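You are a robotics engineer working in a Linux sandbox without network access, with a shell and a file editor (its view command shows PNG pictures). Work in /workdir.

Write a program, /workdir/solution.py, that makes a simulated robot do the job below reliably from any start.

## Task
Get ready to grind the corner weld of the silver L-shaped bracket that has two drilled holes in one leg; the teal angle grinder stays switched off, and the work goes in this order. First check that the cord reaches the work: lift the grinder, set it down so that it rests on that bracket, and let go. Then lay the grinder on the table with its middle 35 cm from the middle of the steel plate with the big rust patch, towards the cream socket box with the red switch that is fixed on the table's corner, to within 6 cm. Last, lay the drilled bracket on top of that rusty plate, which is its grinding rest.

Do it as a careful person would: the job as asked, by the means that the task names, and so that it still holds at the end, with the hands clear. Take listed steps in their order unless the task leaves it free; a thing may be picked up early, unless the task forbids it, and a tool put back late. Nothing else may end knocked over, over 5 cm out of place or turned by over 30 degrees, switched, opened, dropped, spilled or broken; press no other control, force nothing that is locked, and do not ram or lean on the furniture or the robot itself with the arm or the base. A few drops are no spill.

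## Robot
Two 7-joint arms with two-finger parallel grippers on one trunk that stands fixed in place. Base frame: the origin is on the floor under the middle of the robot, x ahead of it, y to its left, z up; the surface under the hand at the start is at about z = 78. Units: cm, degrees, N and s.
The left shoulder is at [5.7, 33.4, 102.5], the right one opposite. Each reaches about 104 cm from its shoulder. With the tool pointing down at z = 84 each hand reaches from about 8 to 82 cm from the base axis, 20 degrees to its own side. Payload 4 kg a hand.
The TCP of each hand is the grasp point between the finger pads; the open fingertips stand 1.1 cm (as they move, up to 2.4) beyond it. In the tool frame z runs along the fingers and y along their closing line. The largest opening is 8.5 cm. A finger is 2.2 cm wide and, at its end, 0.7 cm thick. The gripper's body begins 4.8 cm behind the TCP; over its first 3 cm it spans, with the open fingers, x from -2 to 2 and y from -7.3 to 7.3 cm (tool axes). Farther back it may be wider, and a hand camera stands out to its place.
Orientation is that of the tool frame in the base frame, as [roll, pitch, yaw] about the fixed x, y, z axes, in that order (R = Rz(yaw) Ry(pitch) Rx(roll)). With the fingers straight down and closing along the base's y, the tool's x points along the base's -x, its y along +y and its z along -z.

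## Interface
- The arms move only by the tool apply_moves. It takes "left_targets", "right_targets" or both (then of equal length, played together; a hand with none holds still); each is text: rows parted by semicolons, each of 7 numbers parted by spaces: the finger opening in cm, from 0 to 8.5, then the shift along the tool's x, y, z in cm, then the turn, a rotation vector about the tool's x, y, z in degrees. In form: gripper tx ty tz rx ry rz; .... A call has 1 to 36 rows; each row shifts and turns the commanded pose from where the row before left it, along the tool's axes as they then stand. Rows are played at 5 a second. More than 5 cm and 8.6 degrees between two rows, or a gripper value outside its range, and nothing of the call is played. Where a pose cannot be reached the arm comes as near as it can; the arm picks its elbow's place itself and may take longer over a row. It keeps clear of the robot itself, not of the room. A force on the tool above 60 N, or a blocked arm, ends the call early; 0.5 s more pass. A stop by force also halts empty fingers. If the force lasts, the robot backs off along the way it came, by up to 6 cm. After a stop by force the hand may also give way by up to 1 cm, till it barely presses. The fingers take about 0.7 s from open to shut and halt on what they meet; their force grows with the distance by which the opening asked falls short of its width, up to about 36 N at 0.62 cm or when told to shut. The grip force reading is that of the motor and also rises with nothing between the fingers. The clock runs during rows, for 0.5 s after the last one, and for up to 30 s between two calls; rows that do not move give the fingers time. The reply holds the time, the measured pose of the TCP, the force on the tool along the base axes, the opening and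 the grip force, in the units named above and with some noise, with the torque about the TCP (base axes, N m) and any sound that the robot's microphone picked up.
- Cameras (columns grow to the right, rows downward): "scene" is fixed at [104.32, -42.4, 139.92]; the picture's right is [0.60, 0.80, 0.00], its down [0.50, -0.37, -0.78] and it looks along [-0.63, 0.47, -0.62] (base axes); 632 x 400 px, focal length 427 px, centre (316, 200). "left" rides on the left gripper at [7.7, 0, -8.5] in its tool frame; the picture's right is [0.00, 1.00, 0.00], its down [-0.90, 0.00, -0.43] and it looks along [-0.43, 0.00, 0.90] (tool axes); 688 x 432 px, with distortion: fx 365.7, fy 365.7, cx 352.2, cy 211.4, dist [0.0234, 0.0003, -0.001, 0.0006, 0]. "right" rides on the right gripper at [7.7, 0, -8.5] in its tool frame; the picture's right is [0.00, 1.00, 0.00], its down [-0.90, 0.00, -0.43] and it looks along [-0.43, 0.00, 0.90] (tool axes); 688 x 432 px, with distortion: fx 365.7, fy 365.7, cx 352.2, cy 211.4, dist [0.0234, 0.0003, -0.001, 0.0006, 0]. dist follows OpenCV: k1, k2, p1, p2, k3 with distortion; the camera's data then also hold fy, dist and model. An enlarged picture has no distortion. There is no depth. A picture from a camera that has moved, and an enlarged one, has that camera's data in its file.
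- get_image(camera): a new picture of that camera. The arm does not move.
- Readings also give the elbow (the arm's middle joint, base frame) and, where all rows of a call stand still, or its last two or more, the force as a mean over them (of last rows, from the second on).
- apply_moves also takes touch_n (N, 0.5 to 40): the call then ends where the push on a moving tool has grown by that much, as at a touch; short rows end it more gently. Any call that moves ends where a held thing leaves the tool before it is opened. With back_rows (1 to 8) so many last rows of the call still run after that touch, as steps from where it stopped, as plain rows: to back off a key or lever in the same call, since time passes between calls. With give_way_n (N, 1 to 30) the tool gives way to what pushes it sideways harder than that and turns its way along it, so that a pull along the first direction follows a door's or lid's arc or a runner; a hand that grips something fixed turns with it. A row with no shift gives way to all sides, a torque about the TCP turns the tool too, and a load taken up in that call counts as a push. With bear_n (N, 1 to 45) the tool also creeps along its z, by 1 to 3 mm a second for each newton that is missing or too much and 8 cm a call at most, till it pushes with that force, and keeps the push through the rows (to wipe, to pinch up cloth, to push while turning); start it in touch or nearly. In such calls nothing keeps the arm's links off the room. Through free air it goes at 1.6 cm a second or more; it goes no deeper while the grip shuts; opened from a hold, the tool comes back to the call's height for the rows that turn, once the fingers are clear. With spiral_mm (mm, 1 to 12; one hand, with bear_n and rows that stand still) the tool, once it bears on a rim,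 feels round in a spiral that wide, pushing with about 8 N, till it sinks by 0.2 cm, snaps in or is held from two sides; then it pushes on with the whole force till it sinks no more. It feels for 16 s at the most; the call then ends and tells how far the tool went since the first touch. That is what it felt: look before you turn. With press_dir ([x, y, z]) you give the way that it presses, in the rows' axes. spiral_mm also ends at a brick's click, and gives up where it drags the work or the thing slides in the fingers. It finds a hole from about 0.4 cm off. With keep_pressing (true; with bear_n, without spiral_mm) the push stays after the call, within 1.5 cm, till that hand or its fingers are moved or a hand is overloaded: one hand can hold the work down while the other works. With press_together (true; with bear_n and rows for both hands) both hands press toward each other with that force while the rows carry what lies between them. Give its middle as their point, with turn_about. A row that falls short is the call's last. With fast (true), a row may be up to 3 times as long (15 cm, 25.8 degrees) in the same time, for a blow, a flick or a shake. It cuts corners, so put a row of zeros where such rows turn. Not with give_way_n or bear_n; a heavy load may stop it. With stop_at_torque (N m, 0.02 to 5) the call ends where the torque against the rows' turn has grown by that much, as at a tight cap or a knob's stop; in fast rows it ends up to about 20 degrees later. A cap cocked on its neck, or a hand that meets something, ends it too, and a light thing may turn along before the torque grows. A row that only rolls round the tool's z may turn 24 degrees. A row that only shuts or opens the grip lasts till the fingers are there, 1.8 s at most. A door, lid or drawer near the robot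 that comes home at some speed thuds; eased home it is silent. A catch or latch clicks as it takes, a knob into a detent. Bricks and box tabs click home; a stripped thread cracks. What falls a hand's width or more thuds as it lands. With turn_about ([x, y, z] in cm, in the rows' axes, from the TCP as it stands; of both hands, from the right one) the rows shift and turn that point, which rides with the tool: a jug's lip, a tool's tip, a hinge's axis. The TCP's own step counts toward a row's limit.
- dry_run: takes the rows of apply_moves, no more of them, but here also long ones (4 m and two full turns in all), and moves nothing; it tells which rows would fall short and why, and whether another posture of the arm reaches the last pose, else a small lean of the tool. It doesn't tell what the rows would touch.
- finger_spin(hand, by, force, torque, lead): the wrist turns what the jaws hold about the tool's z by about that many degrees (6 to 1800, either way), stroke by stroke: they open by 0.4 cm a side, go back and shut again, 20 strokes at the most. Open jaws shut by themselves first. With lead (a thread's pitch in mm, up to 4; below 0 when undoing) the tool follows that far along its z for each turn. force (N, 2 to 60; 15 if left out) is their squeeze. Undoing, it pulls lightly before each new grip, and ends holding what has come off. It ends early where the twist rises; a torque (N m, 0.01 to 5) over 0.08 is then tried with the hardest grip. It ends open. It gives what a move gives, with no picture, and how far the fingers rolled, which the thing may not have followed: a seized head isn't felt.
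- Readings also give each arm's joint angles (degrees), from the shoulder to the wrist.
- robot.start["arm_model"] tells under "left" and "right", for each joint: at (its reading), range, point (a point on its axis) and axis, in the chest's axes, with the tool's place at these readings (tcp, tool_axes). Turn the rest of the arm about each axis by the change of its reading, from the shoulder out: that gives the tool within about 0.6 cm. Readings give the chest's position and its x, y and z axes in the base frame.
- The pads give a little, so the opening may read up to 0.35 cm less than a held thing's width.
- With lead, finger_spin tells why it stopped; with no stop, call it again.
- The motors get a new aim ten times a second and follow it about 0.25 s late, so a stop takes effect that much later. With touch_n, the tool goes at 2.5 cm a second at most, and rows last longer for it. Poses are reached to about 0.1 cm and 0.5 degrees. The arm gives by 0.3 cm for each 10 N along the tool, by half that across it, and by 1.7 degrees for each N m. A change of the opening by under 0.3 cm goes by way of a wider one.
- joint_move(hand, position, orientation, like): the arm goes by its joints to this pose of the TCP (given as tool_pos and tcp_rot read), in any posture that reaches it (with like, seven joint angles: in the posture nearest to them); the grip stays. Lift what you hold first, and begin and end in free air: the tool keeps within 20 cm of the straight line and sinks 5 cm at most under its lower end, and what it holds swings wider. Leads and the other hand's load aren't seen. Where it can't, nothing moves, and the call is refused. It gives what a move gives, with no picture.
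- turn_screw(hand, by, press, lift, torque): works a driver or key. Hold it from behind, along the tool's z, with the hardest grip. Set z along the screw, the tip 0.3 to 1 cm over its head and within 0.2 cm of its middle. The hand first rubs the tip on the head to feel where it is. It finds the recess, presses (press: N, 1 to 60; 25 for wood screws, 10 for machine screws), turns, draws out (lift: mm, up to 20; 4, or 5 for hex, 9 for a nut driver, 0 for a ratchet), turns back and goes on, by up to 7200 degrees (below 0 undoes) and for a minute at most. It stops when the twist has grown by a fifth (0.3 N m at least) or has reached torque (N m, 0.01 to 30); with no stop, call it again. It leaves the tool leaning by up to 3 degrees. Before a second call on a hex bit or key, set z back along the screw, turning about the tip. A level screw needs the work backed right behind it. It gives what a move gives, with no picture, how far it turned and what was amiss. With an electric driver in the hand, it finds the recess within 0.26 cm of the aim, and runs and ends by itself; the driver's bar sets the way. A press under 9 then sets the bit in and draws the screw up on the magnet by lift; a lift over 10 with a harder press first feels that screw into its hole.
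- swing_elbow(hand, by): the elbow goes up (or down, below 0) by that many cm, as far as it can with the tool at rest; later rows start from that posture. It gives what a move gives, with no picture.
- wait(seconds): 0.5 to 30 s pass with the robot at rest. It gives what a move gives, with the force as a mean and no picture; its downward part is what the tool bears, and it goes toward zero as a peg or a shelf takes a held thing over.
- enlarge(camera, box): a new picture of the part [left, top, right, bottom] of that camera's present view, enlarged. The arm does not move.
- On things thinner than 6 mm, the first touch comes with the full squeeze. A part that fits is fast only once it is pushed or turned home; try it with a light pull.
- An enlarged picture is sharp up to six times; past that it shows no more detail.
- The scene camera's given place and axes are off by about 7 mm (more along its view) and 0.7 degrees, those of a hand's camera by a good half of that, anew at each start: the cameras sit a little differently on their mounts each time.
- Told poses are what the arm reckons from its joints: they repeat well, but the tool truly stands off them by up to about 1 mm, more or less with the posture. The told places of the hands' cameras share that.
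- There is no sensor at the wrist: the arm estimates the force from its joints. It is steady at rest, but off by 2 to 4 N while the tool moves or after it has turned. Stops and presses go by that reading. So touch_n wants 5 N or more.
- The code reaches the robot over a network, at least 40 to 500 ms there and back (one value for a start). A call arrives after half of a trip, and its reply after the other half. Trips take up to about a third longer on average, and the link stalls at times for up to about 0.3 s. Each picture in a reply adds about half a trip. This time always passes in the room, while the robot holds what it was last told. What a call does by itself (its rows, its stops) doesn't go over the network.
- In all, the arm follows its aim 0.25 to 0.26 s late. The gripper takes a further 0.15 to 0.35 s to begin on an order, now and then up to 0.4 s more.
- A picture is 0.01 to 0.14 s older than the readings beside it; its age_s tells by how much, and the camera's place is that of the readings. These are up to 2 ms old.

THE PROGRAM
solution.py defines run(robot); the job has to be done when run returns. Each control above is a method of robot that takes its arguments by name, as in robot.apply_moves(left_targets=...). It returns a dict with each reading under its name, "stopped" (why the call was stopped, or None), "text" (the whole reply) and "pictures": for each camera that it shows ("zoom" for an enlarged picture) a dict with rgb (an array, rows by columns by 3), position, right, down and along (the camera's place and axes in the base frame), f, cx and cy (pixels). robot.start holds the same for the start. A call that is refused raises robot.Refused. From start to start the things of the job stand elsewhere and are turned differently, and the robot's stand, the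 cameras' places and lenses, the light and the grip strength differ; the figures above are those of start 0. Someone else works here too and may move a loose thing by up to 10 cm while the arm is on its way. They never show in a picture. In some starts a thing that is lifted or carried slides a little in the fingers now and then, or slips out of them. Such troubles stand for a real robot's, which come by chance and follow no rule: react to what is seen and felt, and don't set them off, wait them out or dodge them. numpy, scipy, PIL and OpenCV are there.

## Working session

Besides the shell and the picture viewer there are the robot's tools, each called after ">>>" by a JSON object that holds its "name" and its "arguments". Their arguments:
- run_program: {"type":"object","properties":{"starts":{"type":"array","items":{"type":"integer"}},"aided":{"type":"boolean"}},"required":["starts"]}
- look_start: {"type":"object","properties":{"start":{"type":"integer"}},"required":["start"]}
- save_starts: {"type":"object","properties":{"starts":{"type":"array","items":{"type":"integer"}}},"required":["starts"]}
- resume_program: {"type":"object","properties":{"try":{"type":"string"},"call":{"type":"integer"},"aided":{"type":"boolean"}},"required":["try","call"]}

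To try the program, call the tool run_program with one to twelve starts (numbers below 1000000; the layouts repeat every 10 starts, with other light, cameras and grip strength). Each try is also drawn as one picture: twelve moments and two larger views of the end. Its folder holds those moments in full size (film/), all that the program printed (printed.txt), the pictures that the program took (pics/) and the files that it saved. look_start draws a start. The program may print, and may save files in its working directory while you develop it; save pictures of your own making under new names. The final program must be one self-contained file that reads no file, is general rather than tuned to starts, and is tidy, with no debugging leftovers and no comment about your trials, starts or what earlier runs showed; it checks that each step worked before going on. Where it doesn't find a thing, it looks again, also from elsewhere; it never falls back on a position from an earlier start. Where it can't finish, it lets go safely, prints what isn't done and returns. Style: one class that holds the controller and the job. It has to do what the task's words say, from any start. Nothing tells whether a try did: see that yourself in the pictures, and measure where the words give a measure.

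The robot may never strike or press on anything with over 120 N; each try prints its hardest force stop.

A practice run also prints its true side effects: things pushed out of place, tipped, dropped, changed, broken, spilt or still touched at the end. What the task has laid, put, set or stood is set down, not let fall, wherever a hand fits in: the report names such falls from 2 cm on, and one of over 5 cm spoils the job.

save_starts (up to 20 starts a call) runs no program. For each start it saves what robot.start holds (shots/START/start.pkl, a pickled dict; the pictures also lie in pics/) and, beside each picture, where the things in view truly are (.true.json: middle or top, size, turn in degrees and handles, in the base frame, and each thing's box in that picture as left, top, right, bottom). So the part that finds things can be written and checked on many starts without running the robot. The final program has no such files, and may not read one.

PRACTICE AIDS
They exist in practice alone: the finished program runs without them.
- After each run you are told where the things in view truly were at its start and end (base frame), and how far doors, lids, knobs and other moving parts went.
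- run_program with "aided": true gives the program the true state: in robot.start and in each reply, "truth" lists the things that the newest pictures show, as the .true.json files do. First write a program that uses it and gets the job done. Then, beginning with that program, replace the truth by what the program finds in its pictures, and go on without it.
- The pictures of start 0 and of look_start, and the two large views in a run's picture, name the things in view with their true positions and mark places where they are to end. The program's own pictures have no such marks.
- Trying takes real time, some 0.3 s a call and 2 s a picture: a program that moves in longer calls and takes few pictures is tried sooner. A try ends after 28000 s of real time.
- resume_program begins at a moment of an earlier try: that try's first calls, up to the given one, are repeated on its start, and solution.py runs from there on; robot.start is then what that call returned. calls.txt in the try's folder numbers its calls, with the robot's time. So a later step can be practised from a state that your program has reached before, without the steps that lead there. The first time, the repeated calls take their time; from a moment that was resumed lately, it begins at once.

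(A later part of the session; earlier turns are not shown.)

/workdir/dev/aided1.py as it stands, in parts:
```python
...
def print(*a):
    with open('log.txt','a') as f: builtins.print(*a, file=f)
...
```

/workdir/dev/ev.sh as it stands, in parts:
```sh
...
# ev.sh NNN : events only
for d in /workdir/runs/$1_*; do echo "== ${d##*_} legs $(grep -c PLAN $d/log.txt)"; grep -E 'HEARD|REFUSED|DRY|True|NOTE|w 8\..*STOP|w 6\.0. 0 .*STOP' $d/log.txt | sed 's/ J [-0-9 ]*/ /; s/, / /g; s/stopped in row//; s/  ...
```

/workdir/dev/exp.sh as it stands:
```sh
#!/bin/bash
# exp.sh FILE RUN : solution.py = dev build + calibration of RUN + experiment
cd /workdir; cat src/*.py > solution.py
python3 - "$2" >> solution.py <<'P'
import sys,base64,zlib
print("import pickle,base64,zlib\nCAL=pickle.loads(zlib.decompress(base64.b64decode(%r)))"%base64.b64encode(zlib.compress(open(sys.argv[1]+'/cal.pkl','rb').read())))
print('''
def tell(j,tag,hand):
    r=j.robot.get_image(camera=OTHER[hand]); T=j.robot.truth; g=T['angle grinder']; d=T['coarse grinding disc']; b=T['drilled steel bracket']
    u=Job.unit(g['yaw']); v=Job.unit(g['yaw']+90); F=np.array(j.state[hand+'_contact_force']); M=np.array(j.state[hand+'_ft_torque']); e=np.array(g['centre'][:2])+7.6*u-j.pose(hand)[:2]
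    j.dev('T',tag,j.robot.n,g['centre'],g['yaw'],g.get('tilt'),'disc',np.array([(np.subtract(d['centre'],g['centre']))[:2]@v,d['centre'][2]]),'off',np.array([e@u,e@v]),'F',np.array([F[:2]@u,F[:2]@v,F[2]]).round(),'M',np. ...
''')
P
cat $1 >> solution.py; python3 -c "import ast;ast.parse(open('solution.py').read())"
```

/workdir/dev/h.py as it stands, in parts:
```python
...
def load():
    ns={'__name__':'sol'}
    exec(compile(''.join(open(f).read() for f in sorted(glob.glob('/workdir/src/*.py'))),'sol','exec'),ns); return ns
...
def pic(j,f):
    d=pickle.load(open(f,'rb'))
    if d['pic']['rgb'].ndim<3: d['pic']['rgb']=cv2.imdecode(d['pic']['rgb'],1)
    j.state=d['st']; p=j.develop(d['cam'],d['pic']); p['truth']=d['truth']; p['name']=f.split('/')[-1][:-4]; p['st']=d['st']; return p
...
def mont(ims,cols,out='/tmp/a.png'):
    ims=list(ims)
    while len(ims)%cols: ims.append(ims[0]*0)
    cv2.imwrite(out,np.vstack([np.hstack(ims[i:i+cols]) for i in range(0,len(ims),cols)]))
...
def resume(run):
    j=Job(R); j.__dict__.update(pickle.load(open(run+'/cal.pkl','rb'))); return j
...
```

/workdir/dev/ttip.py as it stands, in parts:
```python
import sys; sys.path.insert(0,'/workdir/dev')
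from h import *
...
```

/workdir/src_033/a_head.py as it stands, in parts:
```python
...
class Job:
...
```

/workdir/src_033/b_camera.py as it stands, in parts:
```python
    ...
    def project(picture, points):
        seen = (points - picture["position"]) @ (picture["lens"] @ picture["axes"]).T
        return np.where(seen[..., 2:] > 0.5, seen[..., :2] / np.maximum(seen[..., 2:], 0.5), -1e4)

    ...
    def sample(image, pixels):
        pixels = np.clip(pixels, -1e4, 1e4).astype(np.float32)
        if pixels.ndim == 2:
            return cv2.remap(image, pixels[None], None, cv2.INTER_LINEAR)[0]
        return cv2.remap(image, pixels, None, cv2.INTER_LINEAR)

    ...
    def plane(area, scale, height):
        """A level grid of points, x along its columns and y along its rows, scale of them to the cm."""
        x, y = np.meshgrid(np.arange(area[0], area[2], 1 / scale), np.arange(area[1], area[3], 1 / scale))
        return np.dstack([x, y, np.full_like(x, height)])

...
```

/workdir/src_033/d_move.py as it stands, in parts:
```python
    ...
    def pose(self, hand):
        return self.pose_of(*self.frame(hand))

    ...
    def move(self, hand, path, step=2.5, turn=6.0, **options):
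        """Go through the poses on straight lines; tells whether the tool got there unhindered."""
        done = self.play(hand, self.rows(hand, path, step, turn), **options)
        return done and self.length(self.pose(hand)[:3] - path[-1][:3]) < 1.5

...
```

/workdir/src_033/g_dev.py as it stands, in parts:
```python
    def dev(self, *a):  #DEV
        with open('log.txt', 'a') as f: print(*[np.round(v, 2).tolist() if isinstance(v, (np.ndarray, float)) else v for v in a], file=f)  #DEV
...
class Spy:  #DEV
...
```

```bash
cd /workdir; grep -v -E "stays (plate|bracket)" runs/034_start551/log.txt | sed 's/, / /g; s/stopped in row//; s/ (\(left\|right\) hand): the.*//' | awk '/^PLAN/{n++} n>=2 && n<=4' | grep -v -E "^#[0-9]+ [0-9.]+ w" | cut -c1-150 | head -90
```

```text
PLAN grinder 61.21 l0A>[39 18 -38]
#49 148.0 j r 40.02 -47.04 114.01 61.7 -65.1 F 1 -1 -2 w 8.51 0 J -87 27 -36 94 -43 94 120  
#50 153.7 j l 43.74 -9.03 101.98 -78.3 -35.8 F -2 0 -3 w 8.51 0 J 23 21 -17 98 -28 37 60  
  find grinder [43.62 -8.34 77.94 -78.65 0.45 0.11] 0.95/210
#54 156.2 a l 43.69 -8.91 91.03 -79.1 -36.1 F -1 0 -3 w 8.51 0 J 18 32 -24 108 -37 19 76  
  find grinder [43.6 -8.33 77.94 -78.59 0.45 0.11] 0.86/55
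#57 157.9 a l 44.17 -10.59 88.55 -78.5 -36.3 F -2 -1 -4 w 8.51 0 J 19 36 -25 106 -37 15 76  
#58 163.2 a l 45.06 -15.75 81.36 -78.7 -35.8 F -2 3 -1 w 8.51 0 J 25 48 -25 101 -36 7 76  
  stays grinder 0.97 34.8
#61 165.3 a l 45.01 -15.79 81.4 -78.7 -35.7 F -5 4 1 w 7.59 35 J 25 48 -25 101 -36 8 76  
#62 167.2 a l 45.15 -15.78 82.69 -78.5 -35.3 F 1 0 -18 w 7.59 35 J 27 46 -22 100 -36 11 74  
#63 168.5 a l 45.03 -16.01 83.57 -78.7 -31.8 F -1 -2 -18 w 7.59 35 J 34 43 -14 97 -32 17 66  
  stays grinder 0.92 35.4
hold [0.0 0.0 0.0 0.0 0.0 0.0] 
#66 177.3 a l 42.27 0.5 87.77 -54.0 -32.0 F 0 0 -27 w 7.59 35 J 18 26 -23 125 76 0 -58  
  stays grinder 0.34 30.0
  find grinder [38.43 7.45 84.9 305.53 1.65 0.55] 0.93/24 0.86/25 0.47/58 0.43/55 0.23/55 0.22/57 0.19/111 0.08/49
hold [-0.0 0.0 -0.0 0.0 -0.0 0.0] NOTE abort
#69 188.6 a l 42.61 0.39 82.17 -54.3 -32.5 F 1 0 -16 w 7.59 34 J 48 33 17 129 55 -22 -40 STOP  27
#71 190.7 a l 42.44 0.34 82.05 -54.3 -32.9 F 1 0 -14 w 7.59 35 J 49 33 18 130 53 -23 -39  
#73 192.7 a l 42.46 0.29 82.0 -54.3 -32.7 F 3 1 -6 w 7.59 35 J 49 33 18 129 53 -23 -39  
#75 196.2 a l 42.41 0.32 82.02 -54.5 -33.4 F -2 5 -3 w 8.51 0 J 50 34 19 130 51 -24 -37  
#76 197.4 a l 41.68 1.08 81.59 -54.0 -32.7 F 2 -1 2 w 8.51 0 J 49 34 18 131 52 -25 -37  
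#77 200.2 a l 40.29 3.13 85.27 -54.5 -33.2 F -2 0 3 w 8.51 0 J 47 25 16 134 56 -20 -39  
#78 202.1 a l 38.03 6.01 91.2 -54.6 -33.7 F -2 0 3 w 8.51 0 J 36 12 4 136 88 -12 -70  
#79 204.2 a l 38.1 6.09 101.97 -53.9 -33.5 F -1 -1 0 w 8.51 0 J 46 -2 16 124 154 -29 -136  
  find grinder [38.26 6.21 78.39 -53.65 -0.57 9.47] 0.91/213
NOTE leg failed
PLAN grinder 59.55 l0A>[41 18 123]
#83 216.6 j l 36.76 4.56 101.97 -53.5 -36.8 F -1 -1 1 w 8.51 0 J 8 -2 -25 126 -33 24 47  
  find grinder [38.35 6.25 78.36 -53.45 -0.75 10.5] 0.89/211
#87 219.3 a l 36.64 4.55 91.26 -61.3 -35.7 F -2 -1 3 w 8.51 0 J 40 12 -6 141 -23 -11 36  
  find grinder [38.4 6.24 78.36 -53.51 -0.75 10.5] 0.92/54
#90 221.2 a l 38.17 3.4 88.81 -60.9 -36.0 F -2 0 1 w 8.51 0 J 40 18 -6 140 -18 -17 31  
#91 226.4 a l 42.4 -0.1 81.81 -60.9 -36.1 F 0 1 0 w 8.51 0 J 38 35 -8 134 -14 -28 29  
  stays grinder 0.79 28.2
#94 229.2 a l 42.31 -0.18 81.84 -61.0 -35.9 F -2 -1 0 w 7.59 35 J 38 35 -8 134 -14 -27 29  
#95 231.0 a l 42.38 -0.16 83.25 -60.4 -34.7 F -1 -2 -19 w 7.59 35 J 40 32 -6 132 -17 -22 30  
#96 232.6 a l 42.81 0.02 83.71 -53.6 -32.4 F 2 -1 -17 w 7.59 34 J 20 32 -21 126 -9 -8 28  
  stays grinder 0.84 30.6
hold [0.0 0.0 0.0 0.0 0.0 0.0] 
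#99 238.5 a l 42.47 -0.54 87.24 -9.3 -33.2 F 1 0 -19 w 7.59 35 J 98 40 59 120 -42 15 -5  
  stays grinder 0.96 60.0
hold [0.0 0.0 0.0 0.0 0.0 0.0] 
#102 244.9 a l 41.26 4.27 86.32 26.8 -33.1 F 0 -5 -26 w 7.59 34 J 98 42 56 116 -3 27 -76 STOP  15
#103 246.4 a l 42.16 5.35 86.45 33.2 -33.4 F 0 0 -16 w 7.59 34 J 97 42 56 117 -3 24 -80 STOP  1
#105 248.4 a l 42.23 5.29 86.2 33.3 -33.5 F 0 0 -17 w 7.59 34 J 97 42 56 118 -4 24 -80  
#107 250.4 a l 42.25 5.28 85.93 33.3 -33.5 F 0 -1 -15 w 7.59 34 J 97 42 56 118 -4 23 -80  
#109 252.4 a l 42.21 5.24 85.67 33.3 -33.3 F 0 -2 -16 w 7.59 34 J 96 43 55 118 -4 23 -80  
#111 254.5 a l 42.25 5.31 85.39 33.4 -33.3 F -1 0 -17 w 7.59 34 J 96 43 55 118 -4 22 -80  
#113 256.5 a l 42.25 5.3 85.19 33.4 -33.3 F 2 1 -15 w 7.59 34 J 96 43 55 118 -4 22 -80  
#115 258.5 a l 42.24 5.3 84.87 33.4 -33.4 F 1 -1 -17 w 7.59 35 J 96 44 55 118 -5 21 -81  
#117 260.5 a l 42.21 5.22 84.67 33.4 -33.4 F 2 -1 -16 w 7.59 35 J 96 44 54 118 -5 21 -81  
#119 262.4 a l 42.24 5.33 84.44 33.4 -33.4 F -2 1 -16 w 7.59 34 J 96 44 54 118 -5 21 -81  
#121 264.4 a l 42.27 5.31 84.17 33.4 -33.4 F -2 0 -15 w 7.59 35 J 95 44 54 119 -5 20 -81  
#123 266.4 a l 42.22 5.24 83.94 33.3 -33.4 F 0 0 -16 w 7.59 34 J 95 45 54 119 -5 20 -81  
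#125 268.3 a l 42.25 5.3 83.64 33.3 -33.4 F 0 0 -15 w 7.59 35 J 95 45 53 119 -6 20 -81  
#127 270.3 a l 42.23 5.24 83.55 33.4 -33.7 F -2 -1 -12 w 7.59 35 J 95 45 54 119 -6 20 -81  
#129 272.3 a l 42.22 5.24 83.33 33.3 -33.7 F 0 0 -10 w 7.59 34 J 95 46 53 119 -6 19 -81  HEARD click
#131 274.3 a l 42.25 5.23 83.18 33.3 -34.0 F -2 1 -8 w 7.59 35 J 95 46 53 119 -6 19 -81  
#133 276.2 a l 42.23 5.22 83.15 33.3 -34.3 F -2 0 0 w 7.59 34 J 96 46 54 119 -6 19 -81  
#135 279.5 a l 42.63 5.82 83.37 36.3 -34.6 F -4 -3 -6 w 8.51 0 J 96 47 55 119 -6 19 -83 STOP  1
#136 281.1 a l 42.25 5.62 83.4 35.4 -34.8 F 0 -1 2 w 8.51 0 J 95 46 52 119 1 19 -89 STOP  3
#137 282.0 a l 42.25 5.62 83.4 35.4 -34.8 F -3 1 2 w 8.51 0 J 95 46 52 119 1 19 -89 STOP  2
#138 283.5 a l 41.69 5.22 83.35 36.2 -34.5 F -1 1 1 w 8.51 0 J 95 44 50 119 6 19 -96  
#139 285.2 a l 40.75 4.73 83.43 36.2 -34.6 F -2 1 1 w 8.51 0 J 95 44 48 119 12 21 -103  
#140 287.8 a l 38.46 3.93 86.6 36.6 -34.6 F 2 0 -2 w 8.51 0 J 100 39 48 118 16 28 -107  
#141 289.6 a l 34.68 2.47 92.25 36.2 -34.5 F 0 -1 -1 w 8.51 0 J 109 31 52 115 18 40 -109  
#142 291.2 a l 34.67 2.45 101.97 30.5 -35.1 F -1 -2 -1 w 8.51 0 J 107 25 51 100 18 65 -97  
  find grinder [37.12 2.41 79.07 30.88 -6.04 -5.42] 0.94/226
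NOTE leg failed
PLAN grinder 54.87 l0A>[41 18 123]
#146 295.0 j l 35.77 3.09 101.92 30.1 -42.2 F 1 0 -2 w 8.51 0 J 98 24 35 102 32 67 -110  
  find grinder [37.17 2.44 79.01 30.82 -6.35 -5.5] 0.93/216
#150 297.4 a l 35.75 3.03 92.0 35.2 -42.0 F 0 0 -1 w 8.51 0 J 99 32 35 113 34 48 -125  
  find grinder [37.19 2.41 79.01 30.79 -6.35 -5.5] 0.90/54
#153 299.2 a l 37.58 3.82 89.92 35.2 -42.0 F 1 1 1 w 8.51 0 J 97 34 36 115 36 42 -127  
#154 304.4 a l 43.25 6.36 83.25 35.5 -42.5 F 0 -1 0 w 8.51 0 J 90 45 39 117 40 26 -129  
  stays grinder 0.92 79.2
#157 307.0 a l 43.23 6.32 83.22 35.4 -42.3 F -3 -3 0 w 7.59 35 J 89 45 39 117 39 26 -129  
#158 308.7 a l 43.46 6.45 84.62 34.9 -41.0 F 0 0 -19 w 7.59 34 J 88 42 38 117 39 28 -126  
#159 310.3 a l 43.58 6.22 87.15 30.7 -32.5 F 1 2 -16 w 7.59 35 J 74 34 25 109 30 39 -107  
  stays grinder 0.54 78.6
  find grinder [36.72 2.55 84.09 30.21 4.1 -0.35] 0.97/79
hold [0.0 0.0 0.0 0.0 0.0 0.0] 
#162 319.4 a l 36.09 22.53 86.97 110.8 -32.5 F 1 2 -15 w 7.59 35 J 60 39 37 106 0 66 -135  
#163 321.3 a l 36.55 24.42 86.95 123.0 -32.7 F 0 -2 -17 w 7.59 35 J 55 41 39 103 -5 70 -137  
  stays grinder 0.83 77.4
hold [0.0 0.0 0.0 0.0 0.0 0.0] 
#166 322.9 a l 36.46 24.49 87.09 123.6 -35.8 F -1 -1 -18 w 7.59 35 J 55 43 40 101 -4 73 -139  
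```

```bash
cd /workdir; cat > dev/elb.py <<'P'
import glob,re,sys,numpy as np
for d in sorted(sum((glob.glob('/workdir/runs/%s_*'%a) for a in sys.argv[1:]),[])):
    best={}
    for l in open(d+'/log.txt'):
        m=re.match(r'#(\d+) \S+ \w (\w) .* J (\S+) (\S+) (\S+)',l)
        if m:
            j1,j2=np.radians([float(m[3]),float(m[4])]); r=42.1*np.sin(j2)+.7
            e=np.array([5.7+r*np.cos(j1),33.4-r*np.sin(j1)]); v=(round(np.hypot(*e)),int(m[1]),int(m[5]))
            best[m[2]]=min(best.get(m[2],v),v)
    print(d[-12:],best)
P
python3 dev/elb.py 029 033 034; python3 - <<'P'
import pickle
s=pickle.load(open('/workdir/shots/1/start.pkl','rb')); m=s['arm_model']['left']
print([j['range'] for j in (m['joints'] if 'joints' in m else m)])
P
sed -n '/def from_above/,/return/p;/def plane/,/return/p' src/b_camera.py
python3 - <<'P'
import sys; sys.path.insert(0,'/workdir/dev')
from h import *
ims=[]
for s in range(510,520):
    run='runs/033_start%d'%s; j=resume(run)
    fs=sorted(glob.glob(run+'/p*_s.pkl'))
    for f in (fs[0],fs[-1]):
        p=pic(j,f); g=j.plane((15,-80,115,40),3.0,78.3); im=j.sample(p['rgb'][...,::-1].astype(np.float32),j.project(p,g)).astype(np.uint8)[::-1]
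        im=cv2.resize(im,(300,360)); cv2.putText(im,str(s),(4,16),0,.55,(0,255,255),1); ims.append(im)
mont(ims[0::2][:5]+ims[1::2][:5]+ims[0::2][5:]+ims[1::2][5:],5)
P
```

```text
029_start500 {'r': (15, 101, 7), 'l': (21, 84, 22)}
029_start501 {'r': (36, 9, -29), 'l': (6, 66, 59)}
029_start502 {'r': (7, 162, 29), 'l': (13, 129, 92)}
029_start503 {'r': (5, 199, 41), 'l': (17, 119, 115)}
029_start504 {'r': (14, 47, 45), 'l': (20, 70, 20)}
029_start505 {'r': (4, 54, 75), 'l': (17, 69, 30)}
029_start506 {'r': (14, 175, 7), 'l': (12, 69, 23)}
029_start507 {'r': (15, 136, 26), 'l': (10, 70, 45)}
029_start508 {'r': (26, 42, -4), 'l': (8, 62, 36)}
029_start509 {'r': (17, 127, 26), 'l': (15, 118, 64)}
033_start503 {'r': (15, 143, 29), 'l': (12, 67, 32)}
033_start510 {'r': (14, 107, 7), 'l': (21, 82, 19)}
033_start511 {'r': (7, 44, 58), 'l': (18, 64, 28)}
033_start512 {'r': (7, 194, 29), 'l': (18, 140, 25)}
033_start513 {'r': (16, 182, 8), 'l': (12, 70, 32)}
033_start514 {'r': (14, 47, 44), 'l': (20, 70, 20)}
033_start515 {'r': (15, 144, 38), 'l': (9, 134, 51)}
033_start516 {'r': (15, 146, 37), 'l': (7, 131, 49)}
033_start517 {'r': (15, 195, 36), 'l': (9, 182, 52)}
033_start518 {'r': (26, 38, -2), 'l': (8, 57, 36)}
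033_start519 {'r': (19, 160, 7), 'l': (30, 123, 13)}
034_start521 {'r': (19, 124, 25), 'l': (13, 113, 38)}
034_start531 {'r': (7, 44, 61), 'l': (18, 63, 28)}
034_start541 {'r': (8, 44, 66), 'l': (15, 50, 31)}
034_start551 {'r': (36, 9, -29), 'l': (3, 135, 55)}
034_start561 {'r': (7, 44, 59), 'l': (16, 123, 30)}
    def plane(area, scale, height):
        """A level grid of points, x along its columns and y along its rows, scale of them to the cm."""
        x, y = np.meshgrid(np.arange(area[0], area[2], 1 / scale), np.arange(area[1], area[3], 1 / scale))
        return np.dstack([x, y, np.full_like(x, height)])
    def from_above(self, picture, scale):
        """The picture's grey values laid out on the table's plane, and where they hold."""
        pixels = self.project(picture, self.plane(AREA, scale, self.table))
        grey = self.sample(cv2.cvtColor(picture["rgb"], cv2.COLOR_RGB2GRAY), pixels)
        return grey, self.sample(picture["clear"], pixels) > 0.99Traceback (most recent call last):
  File "<stdin>", line 3, in <module>
TypeError: string indices must be integers, not 'str'
```

View /tmp/a.png

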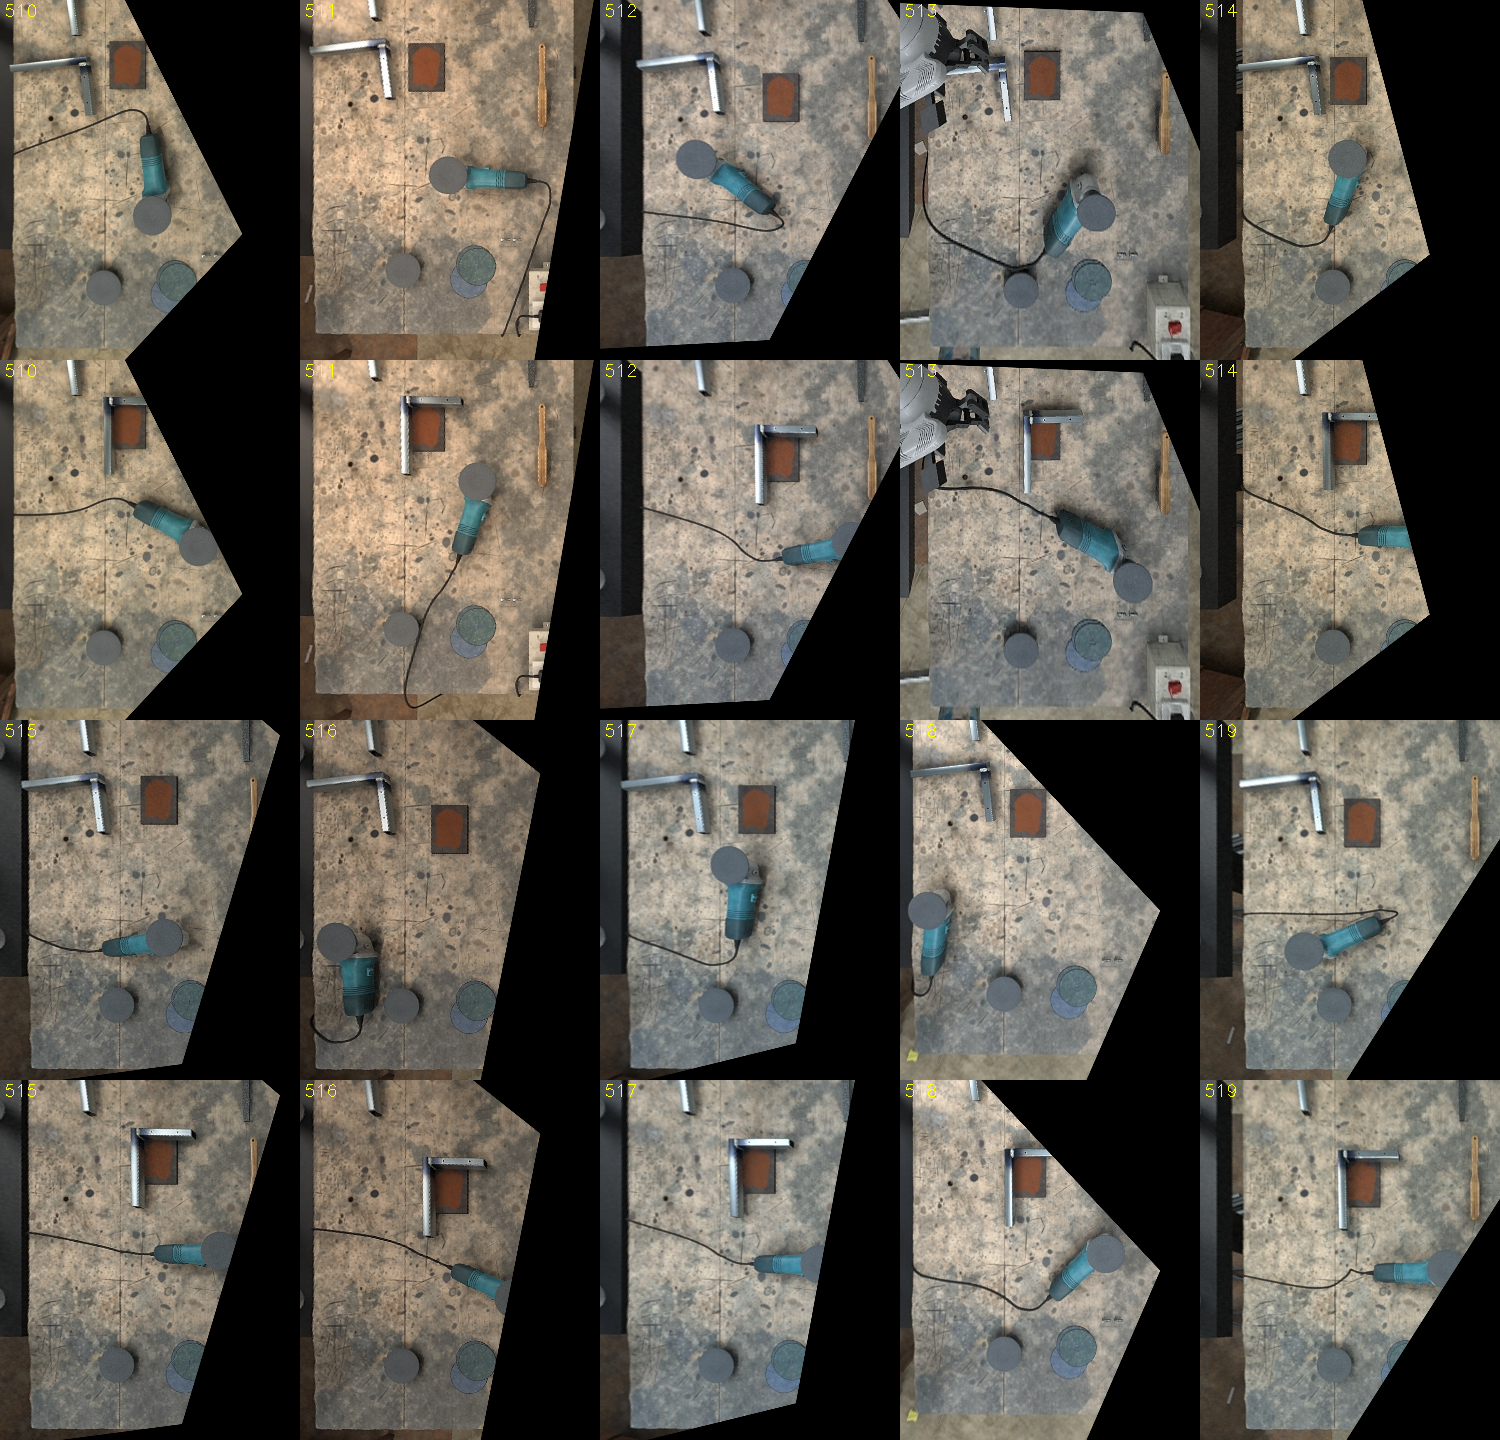

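```bash
cd /workdir; python3 - <<'P'
import pickle
s=pickle.load(open('/workdir/shots/1/start.pkl','rb')); m=s['arm_model']['left']
print(str(m)[:700])
P
cat > dev/top.py <<'P'
import sys; sys.path.insert(0,'/workdir/dev')
from h import *
ims=[]; N=6
for run in sys.argv[1:]:
    run='runs/'+run; j=resume(run); fs=sorted(glob.glob(run+'/p*_s.pkl'))
    for i in np.linspace(3,len(fs)-6,N).round().astype(int):
        p=pic(j,fs[i]); g=j.plane((15,-70,100,40),3.0,78.3); im=j.sample(p['rgb'][...,::-1].astype(np.float32),j.project(p,g)).astype(np.uint8)[::-1].copy()
        cv2.putText(im,run[-3:]+' '+p['name'],(4,16),0,.5,(0,255,255),1); ims.append(im)
mont(ims,N)
P
python3 dev/top.py 034_start521 029_start501 034_start551 034_start561
```

```text
{'at': [135.51, -42.44, 79.95, 84.36, 42.64, 101.04, 130.99], 'range': [[-175.0, 175.0], [-126.0, 126.0], [-175.0, 175.0], [2.0, 145.0], [-175.0, 175.0], [-117.0, 117.0], [-175.0, 175.0]], 'point': [[6.0, 33.0, -12.84], [6.38, 32.62, 0.0], [16.95, 42.11, 15.53], [26.67, 51.81, 31.47], [39.66, 36.1, 35.85], [46.45, 28.22, 37.86], [46.43, 28.24, 21.12]], 'axis': [[0.0, 0.0, -1.0], [0.7008, -0.7134, 0.0], [0.4814, 0.4729, 0.738], [0.6407, 0.3847, -0.6645], [0.6426, -0.7424, 0.1897], [0.756, 0.6546, 0.0008], [-0.0006, 0.0018, -1.0]], 'slides': [False, False, False, False, False, False, False], 'tcp': [46.42, 28.27, 6.91], 'tool_axes': [[-1.0, 0.0018, 0.0006], [0.0018, 1.0, 0.0018], [-0.0006, 0.0
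```

View /tmp/a.png

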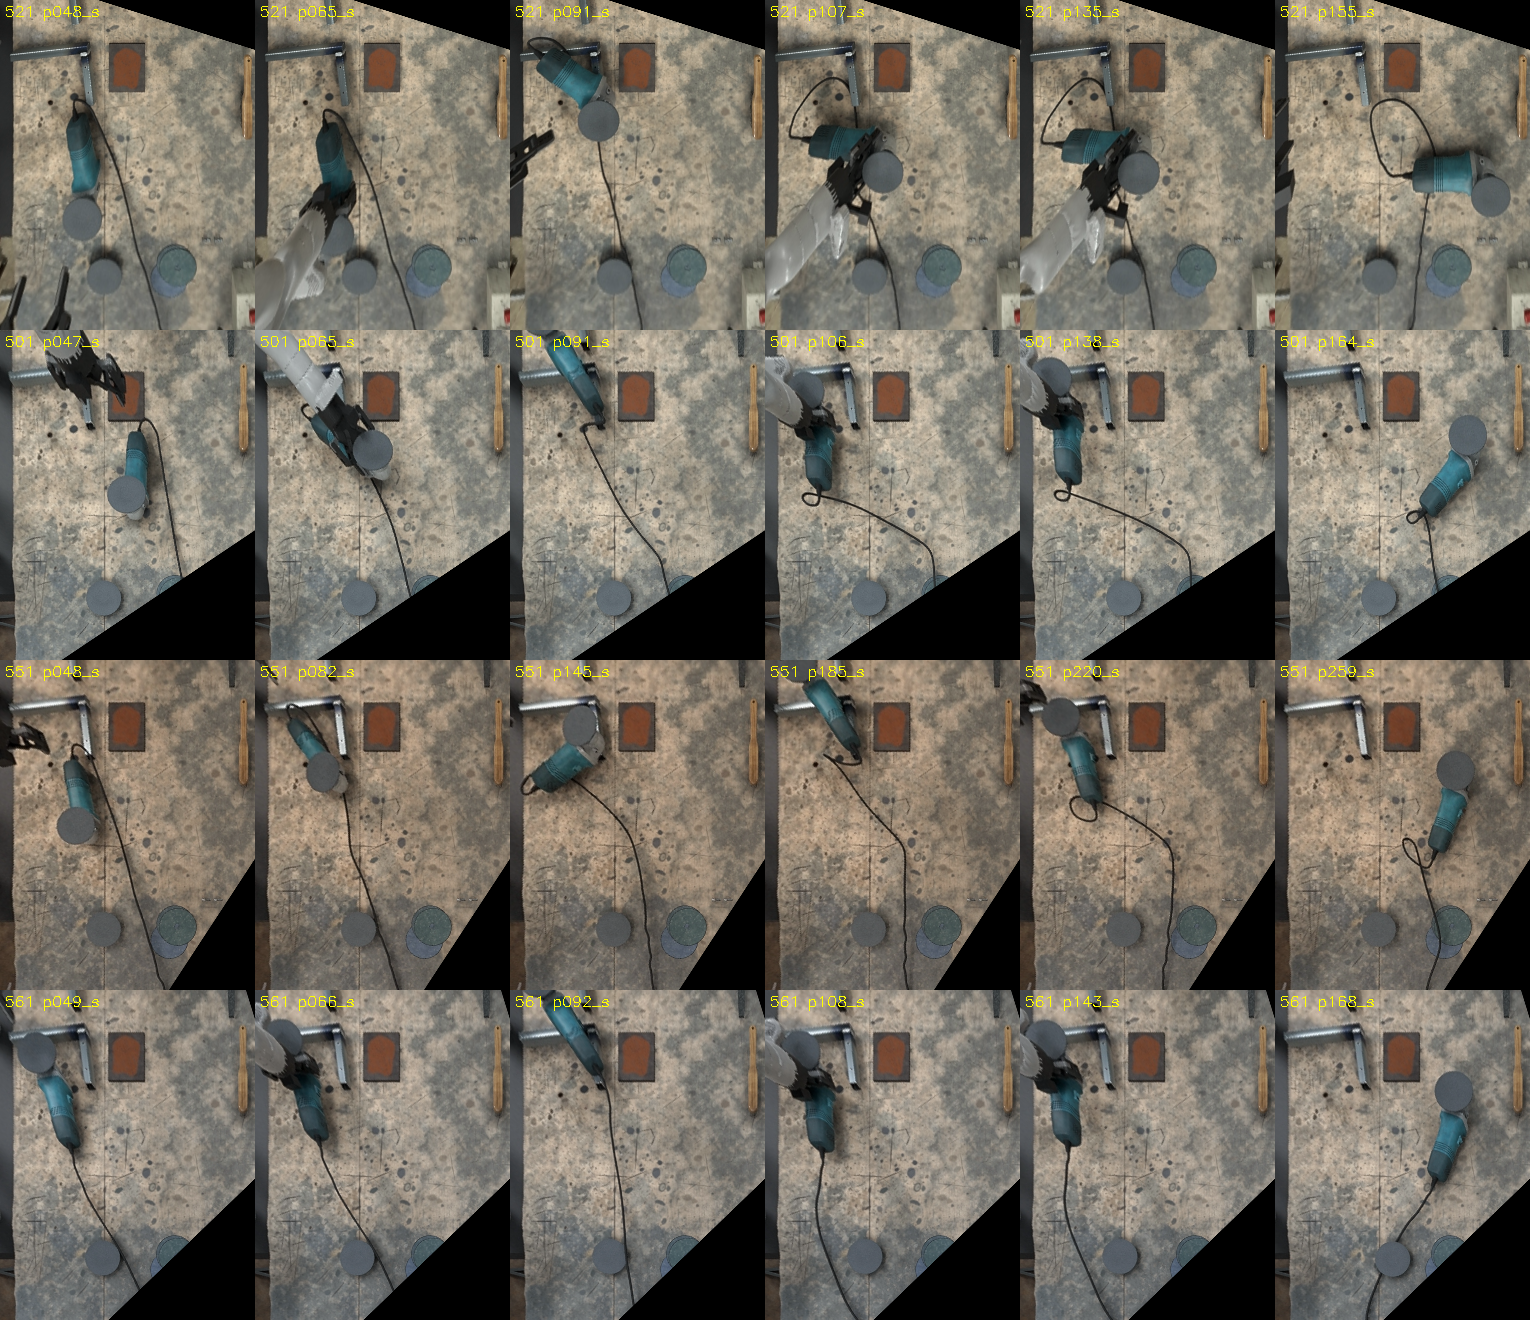

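```bash
cd /workdir; cat > /tmp/x3.py <<'P'
def run(robot):
    robot=Spy(robot); j=Job(robot); j.__dict__.update(CAL); hand='left'; j.opening[hand]=0.0
    j.dev(j.state['left_elbow'])
    for k in range(5):
        j.state=robot.swing_elbow(hand=hand,by=10); j.dev(j.state['left_elbow'], j.state['text'][:200] if k==0 else '', j.state['text'][-250:] if k==0 else '')
        j.move(hand,[j.pose(hand)+[0,0.5,0,12,0,0]],0.6,2.5,touch_n=13); j.dev(j.state['left_elbow'])
    tell(j,'end',hand)
    for k in range(8):
        j.move(hand,[j.pose(hand)+[0,-1,0,-15,0,0]],0.6,2.5,touch_n=13); j.dev(j.state['left_elbow'])
    j.state=robot.swing_elbow(hand=hand,by=10); j.dev(j.state['left_elbow'])
    j.state=robot.swing_elbow(hand=hand,by=-3); j.dev(j.state['left_elbow'])
    tell(j,'end',hand)
P
dev/exp.sh /tmp/x3.py runs/034_start551
```

```text
(no output)
```

>>> {"name": "resume_program", "arguments": {"try": "034_start551", "call": 101, "aided": true}}

```text
start 551: the program ran to its end; ended at 286 s after 22 calls; force stops 0; side effects: grinder is still touched; grinder/cap is still touched; picture: runs/035_start551/film.png
truly, at the start (base frame, cm): angle grinder middle [79.5, -20.0, 81.3], turned 177.0 degrees; drilled steel bracket middle [33.5, 15.0, 79.3], turned -83.0 degrees; work table top [60.0, 10.0, 78.0], turned -90.0 degrees; rusty base plate middle [57.1, 17.4, 78.4], turned -90.0 degrees; steel bracket middle [50.7, 44.1, 79.3], turned -83.0 degrees; fine grinding disc middle [50.0, -50.0, 78.9], turned -90.0 degrees
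truly, at the end (base frame, cm): angle grinder middle [39.6, 1.2, 87.4], turned -68.0 degrees; drilled steel bracket middle [33.4, 15.1, 79.3], turned -84.0 degrees; work table top [60.0, 10.0, 78.0], turned -90.0 degrees; rusty base plate middle [57.1, 17.4, 78.4], turned -90.0 degrees; coarse grinding disc middle [43.9, -9.6, 91.9], turned -68.0 degrees; fine grinding disc middle [50.0, -50.0, 78.9], turned -90.0 degrees
truly, parts that move: spindle lock button slides from 0 (shut) to 4 (open) mm: -0 at the start, -0 to -0 on the way, -0 at the end; grinder switch slides from 0 (shut) to 10 (open) mm: -0 at the start, -0 to -0 on the way, 0 at the end
```

```bash
cd /workdir; cat runs/035*/log.txt | cut -c1-250
```

```text
[3.01, 5.8, 134.38]
#1 244.0 s l 42.6 -0.47 87.33 -8.9 -33.3 F 0 0 -19 w 7.59 34 J 80 30 31 120 42 13 -86  
[10.39, 12.11, 138.7] time: 244.0
left_tool_pos: [42.6, -0.47, 87.33]
left_tcp_rot: [-179.8, -33.3, -8.9]
left_contact_force: [0.1, 0.0, -19.2]
left_ft_torque: [-0.16, -0.94, 0.03]
left_gripper_width: 7.59
left_grasp_force pper_width: 8.51
right_grasp_force: 0.0
right_joint angles: [-86.7, 26.9, -36.4, 93.9, -42.7, 94.0, 120.1]
right_elbow: [6.39, -51.71, 140.19]
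chest position: [0.01, 0.01, 102.46]
chest axes: [[1.0, 0.0, -0.0002], [0.0, 1.0, 0.0], [0.0002, 0.0, 1.0]]
#2 245.6 a l 42.5 0.01 87.19 2.7 -33.0 F -1 -1 -19 w 7.59 34 J 81 32 30 115 36 23 -92  
[10.11, 10.69, 137.9]
#3 247.1 s l 42.59 0.08 87.14 3.2 -32.9 F 0 -1 -18 w 7.59 35 J 81 32 30 115 34 23 -91  
[10.11, 10.49, 137.81]  
#4 249.5 a l 42.5 0.5 87.15 15.0 -32.9 F -2 1 -20 w 7.59 34 J 82 35 30 110 28 32 -96  
[9.9, 8.82, 136.7]
#5 250.9 s l 42.51 0.51 87.13 15.0 -32.9 F 0 1 -18 w 7.59 35 J 82 35 31 110 28 32 -96  
[9.9, 8.82, 136.7]  
#6 252.6 a l 42.41 1.04 87.1 27.0 -33.2 F -1 0 -18 w 7.59 34 J 82 38 32 104 22 41 -101  
[10.1, 7.0, 135.29]
#7 253.9 s l 42.39 1.05 87.06 26.9 -33.3 F -2 0 -18 w 7.59 34 J 82 38 30 104 23 41 -102  
[10.4, 7.2, 135.4]  
#8 256.0 a l 42.43 1.54 87.14 39.3 -33.1 F -1 1 -19 w 7.59 34 J 79 41 29 97 19 51 -108  
[11.88, 5.88, 134.21]
#9 257.7 s l 42.44 1.54 87.13 39.3 -33.1 F 0 2 -18 w 7.59 34 J 79 41 29 97 19 51 -108  
[11.88, 5.88, 134.21]  
#10 260.1 a l 42.46 2.02 87.16 50.8 -32.8 F 2 -2 -16 w 7.59 34 J 77 44 29 91 14 59 -112  
[13.2, 4.7, 132.7]
T end 11 [37.8, -4.0, 87.4] 52.0 1 disc [-0.07, 91.9] off [-0.01, -0.03] F [-1.0, -3.0, -16.0] M [0.35, -0.76, 0.36] b -84.0
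#12 262.2 a l 42.42 1.0 87.18 36.4 -33.2 F -2 1 -21 w 7.59 35 J 80 40 28 98 20 49 -107  
[11.48, 6.2, 134.41]
#13 264.1 a l 42.44 0.08 87.2 21.6 -33.0 F 0 -1 -16 w 7.59 34 J 80 36 28 106 27 38 -101  
[10.7, 8.2, 136.2]
#14 266.9 a l 42.42 -0.97 87.13 6.3 -32.9 F -1 -1 -18 w 7.59 35 J 80 33 27 112 34 27 -95  
[10.6, 9.99, 137.5]
#15 268.9 a l 42.43 -1.9 87.18 -8.7 -32.8 F 1 -1 -19 w 7.59 35 J 78 31 27 118 42 16 -87  
[11.0, 11.79, 138.5]
#16 271.6 a l 42.47 -2.92 87.15 -23.6 -32.9 F 1 2 -17 w 7.59 34 J 73 29 26 121 47 5 -76  
[12.49, 13.61, 139.3]
#17 274.3 a l 42.42 -4.1 87.49 -38.5 -32.6 F -1 0 -18 w 7.59 35 J 60 27 15 122 111 -1 -122  
[16.0, 16.81, 139.99]
#18 276.6 a l 42.5 -4.78 87.08 -53.6 -32.8 F 0 0 -18 w 7.59 34 J 34 28 -11 120 48 -1 -37  
[22.6, 22.29, 139.59]
#19 279.4 a l 42.39 -5.98 87.11 -68.6 -32.7 F 0 1 -17 w 7.59 34 J 9 36 -40 115 48 9 -16  
[30.41, 29.69, 136.6]
#20 283.5 s l 42.39 -5.99 87.12 -68.6 -32.7 F -2 2 -16 w 7.59 34 J 9 36 -40 115 48 9 -16  
[30.41, 29.69, 136.6]
#21 285.6 s l 42.46 -5.88 87.25 -68.8 -32.7 F -1 1 -18 w 7.59 34 J 2 41 -52 115 72 16 -36  
[33.3, 32.61, 134.51]
T end 22 [39.6, 1.2, 87.4] -68.0 1 disc [-0.02, 91.9] off [-0.04, 0.0] F [-1.0, -1.0, -18.0] M [0.1, -0.89, -0.02] b -84.0
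```

```bash
cd /workdir; grep -h -E "w 2\.[0-9]+ [0-9]+ .*STOP" -A1 runs/033*/log.txt runs/034*/log.txt | grep -v "^--" | sed 's/ J [-0-9 ]*/ /; s/stopped in row//; s/ (\(left\|right\) hand): the.*//' | awk '{print $1,$3,$7,"F",$13,$15,$17,$18}' | paste - - | head -24; grep -B3 -A6 "changed bracket" runs/033_start514/log.txt | cut -c1-140
```

```text
#204 a 82.77 F -1 2.49 STOP 23	#205 w 82.75 F -1 2.49  
#126 a 81.6 F -2 2.48 STOP 24	#127 w 81.6 F -2 2.48  
#189 a 81.61 F -5 2.49 STOP 24	#190 w 81.62 F -5 2.49  
#217 a 81.68 F 0 2.48 STOP 23	#218 w 81.68 F -1 2.48  
#201 a 81.53 F -3 2.48 STOP 25	#202 w 81.53 F -3 2.48  
#197 a 81.68 F -1 2.48 STOP 24	#198 w 81.71 F -4 2.48  
#203 a 81.58 F -4 2.49 STOP 23	#204 w 81.58 F -5 2.49  
#209 a 81.58 F -2 2.48 STOP 24	#210 w 81.58 F -2 2.48  
#273 a 81.65 F -4 2.49 STOP 25	#274 w 81.67 F -3 2.49  
#185 a 81.52 F -4 2.5 STOP 24	#186 w 81.53 F -4 2.5  
#183 a 81.54 F -5 2.48 STOP 25	#184 w 81.54 F -3 2.48  
#175 a 81.54 F -5 2.48 STOP 23	#176 w 81.56 F -5 2.48  
#187 a 81.49 F -4 2.48 STOP 24	#188 w 81.49 F -4 2.48  
#263 a 81.6 F -3 2.48 STOP 22	#264 w 81.61 F -4 2.48  
#279 a 81.52 F -5 2.48 STOP 24	#280 w 81.52 F -5 2.48  
#188 a 81.54 F -4 2.48 STOP 23	#189 w 81.55 F -2 2.48  
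  find grinder [81.47, -17.76, 77.96, -0.65, 0.07, 0.37] 0.95/184
  stays bracket 0.29 162.6
  find bracket [54.08, 21.34, 77.89, 194.97, -0.29, -0.08] 0.99/168
NOTE changed bracket [-0.51, 0.23, -0.11, 8.4, -0.61, 0.31]
  find bracket [54.08, 21.33, 77.88, 194.97, -0.34, -0.03] 0.99/168
  stays plate 0.97 109.2
PLAN bracket 41.02 r4A>[58, 22, 270]
#175 341.1 j r 42.69 17.02 101.97 15.0 -20.0 F -2 0 0 w 8.53 0 J 64 34 6 68 12 64 -48  
  find bracket [54.1, 21.35, 77.94, 194.88, -0.25, 0.25] 0.99/255
  stays grinder 0.92 111.0
```

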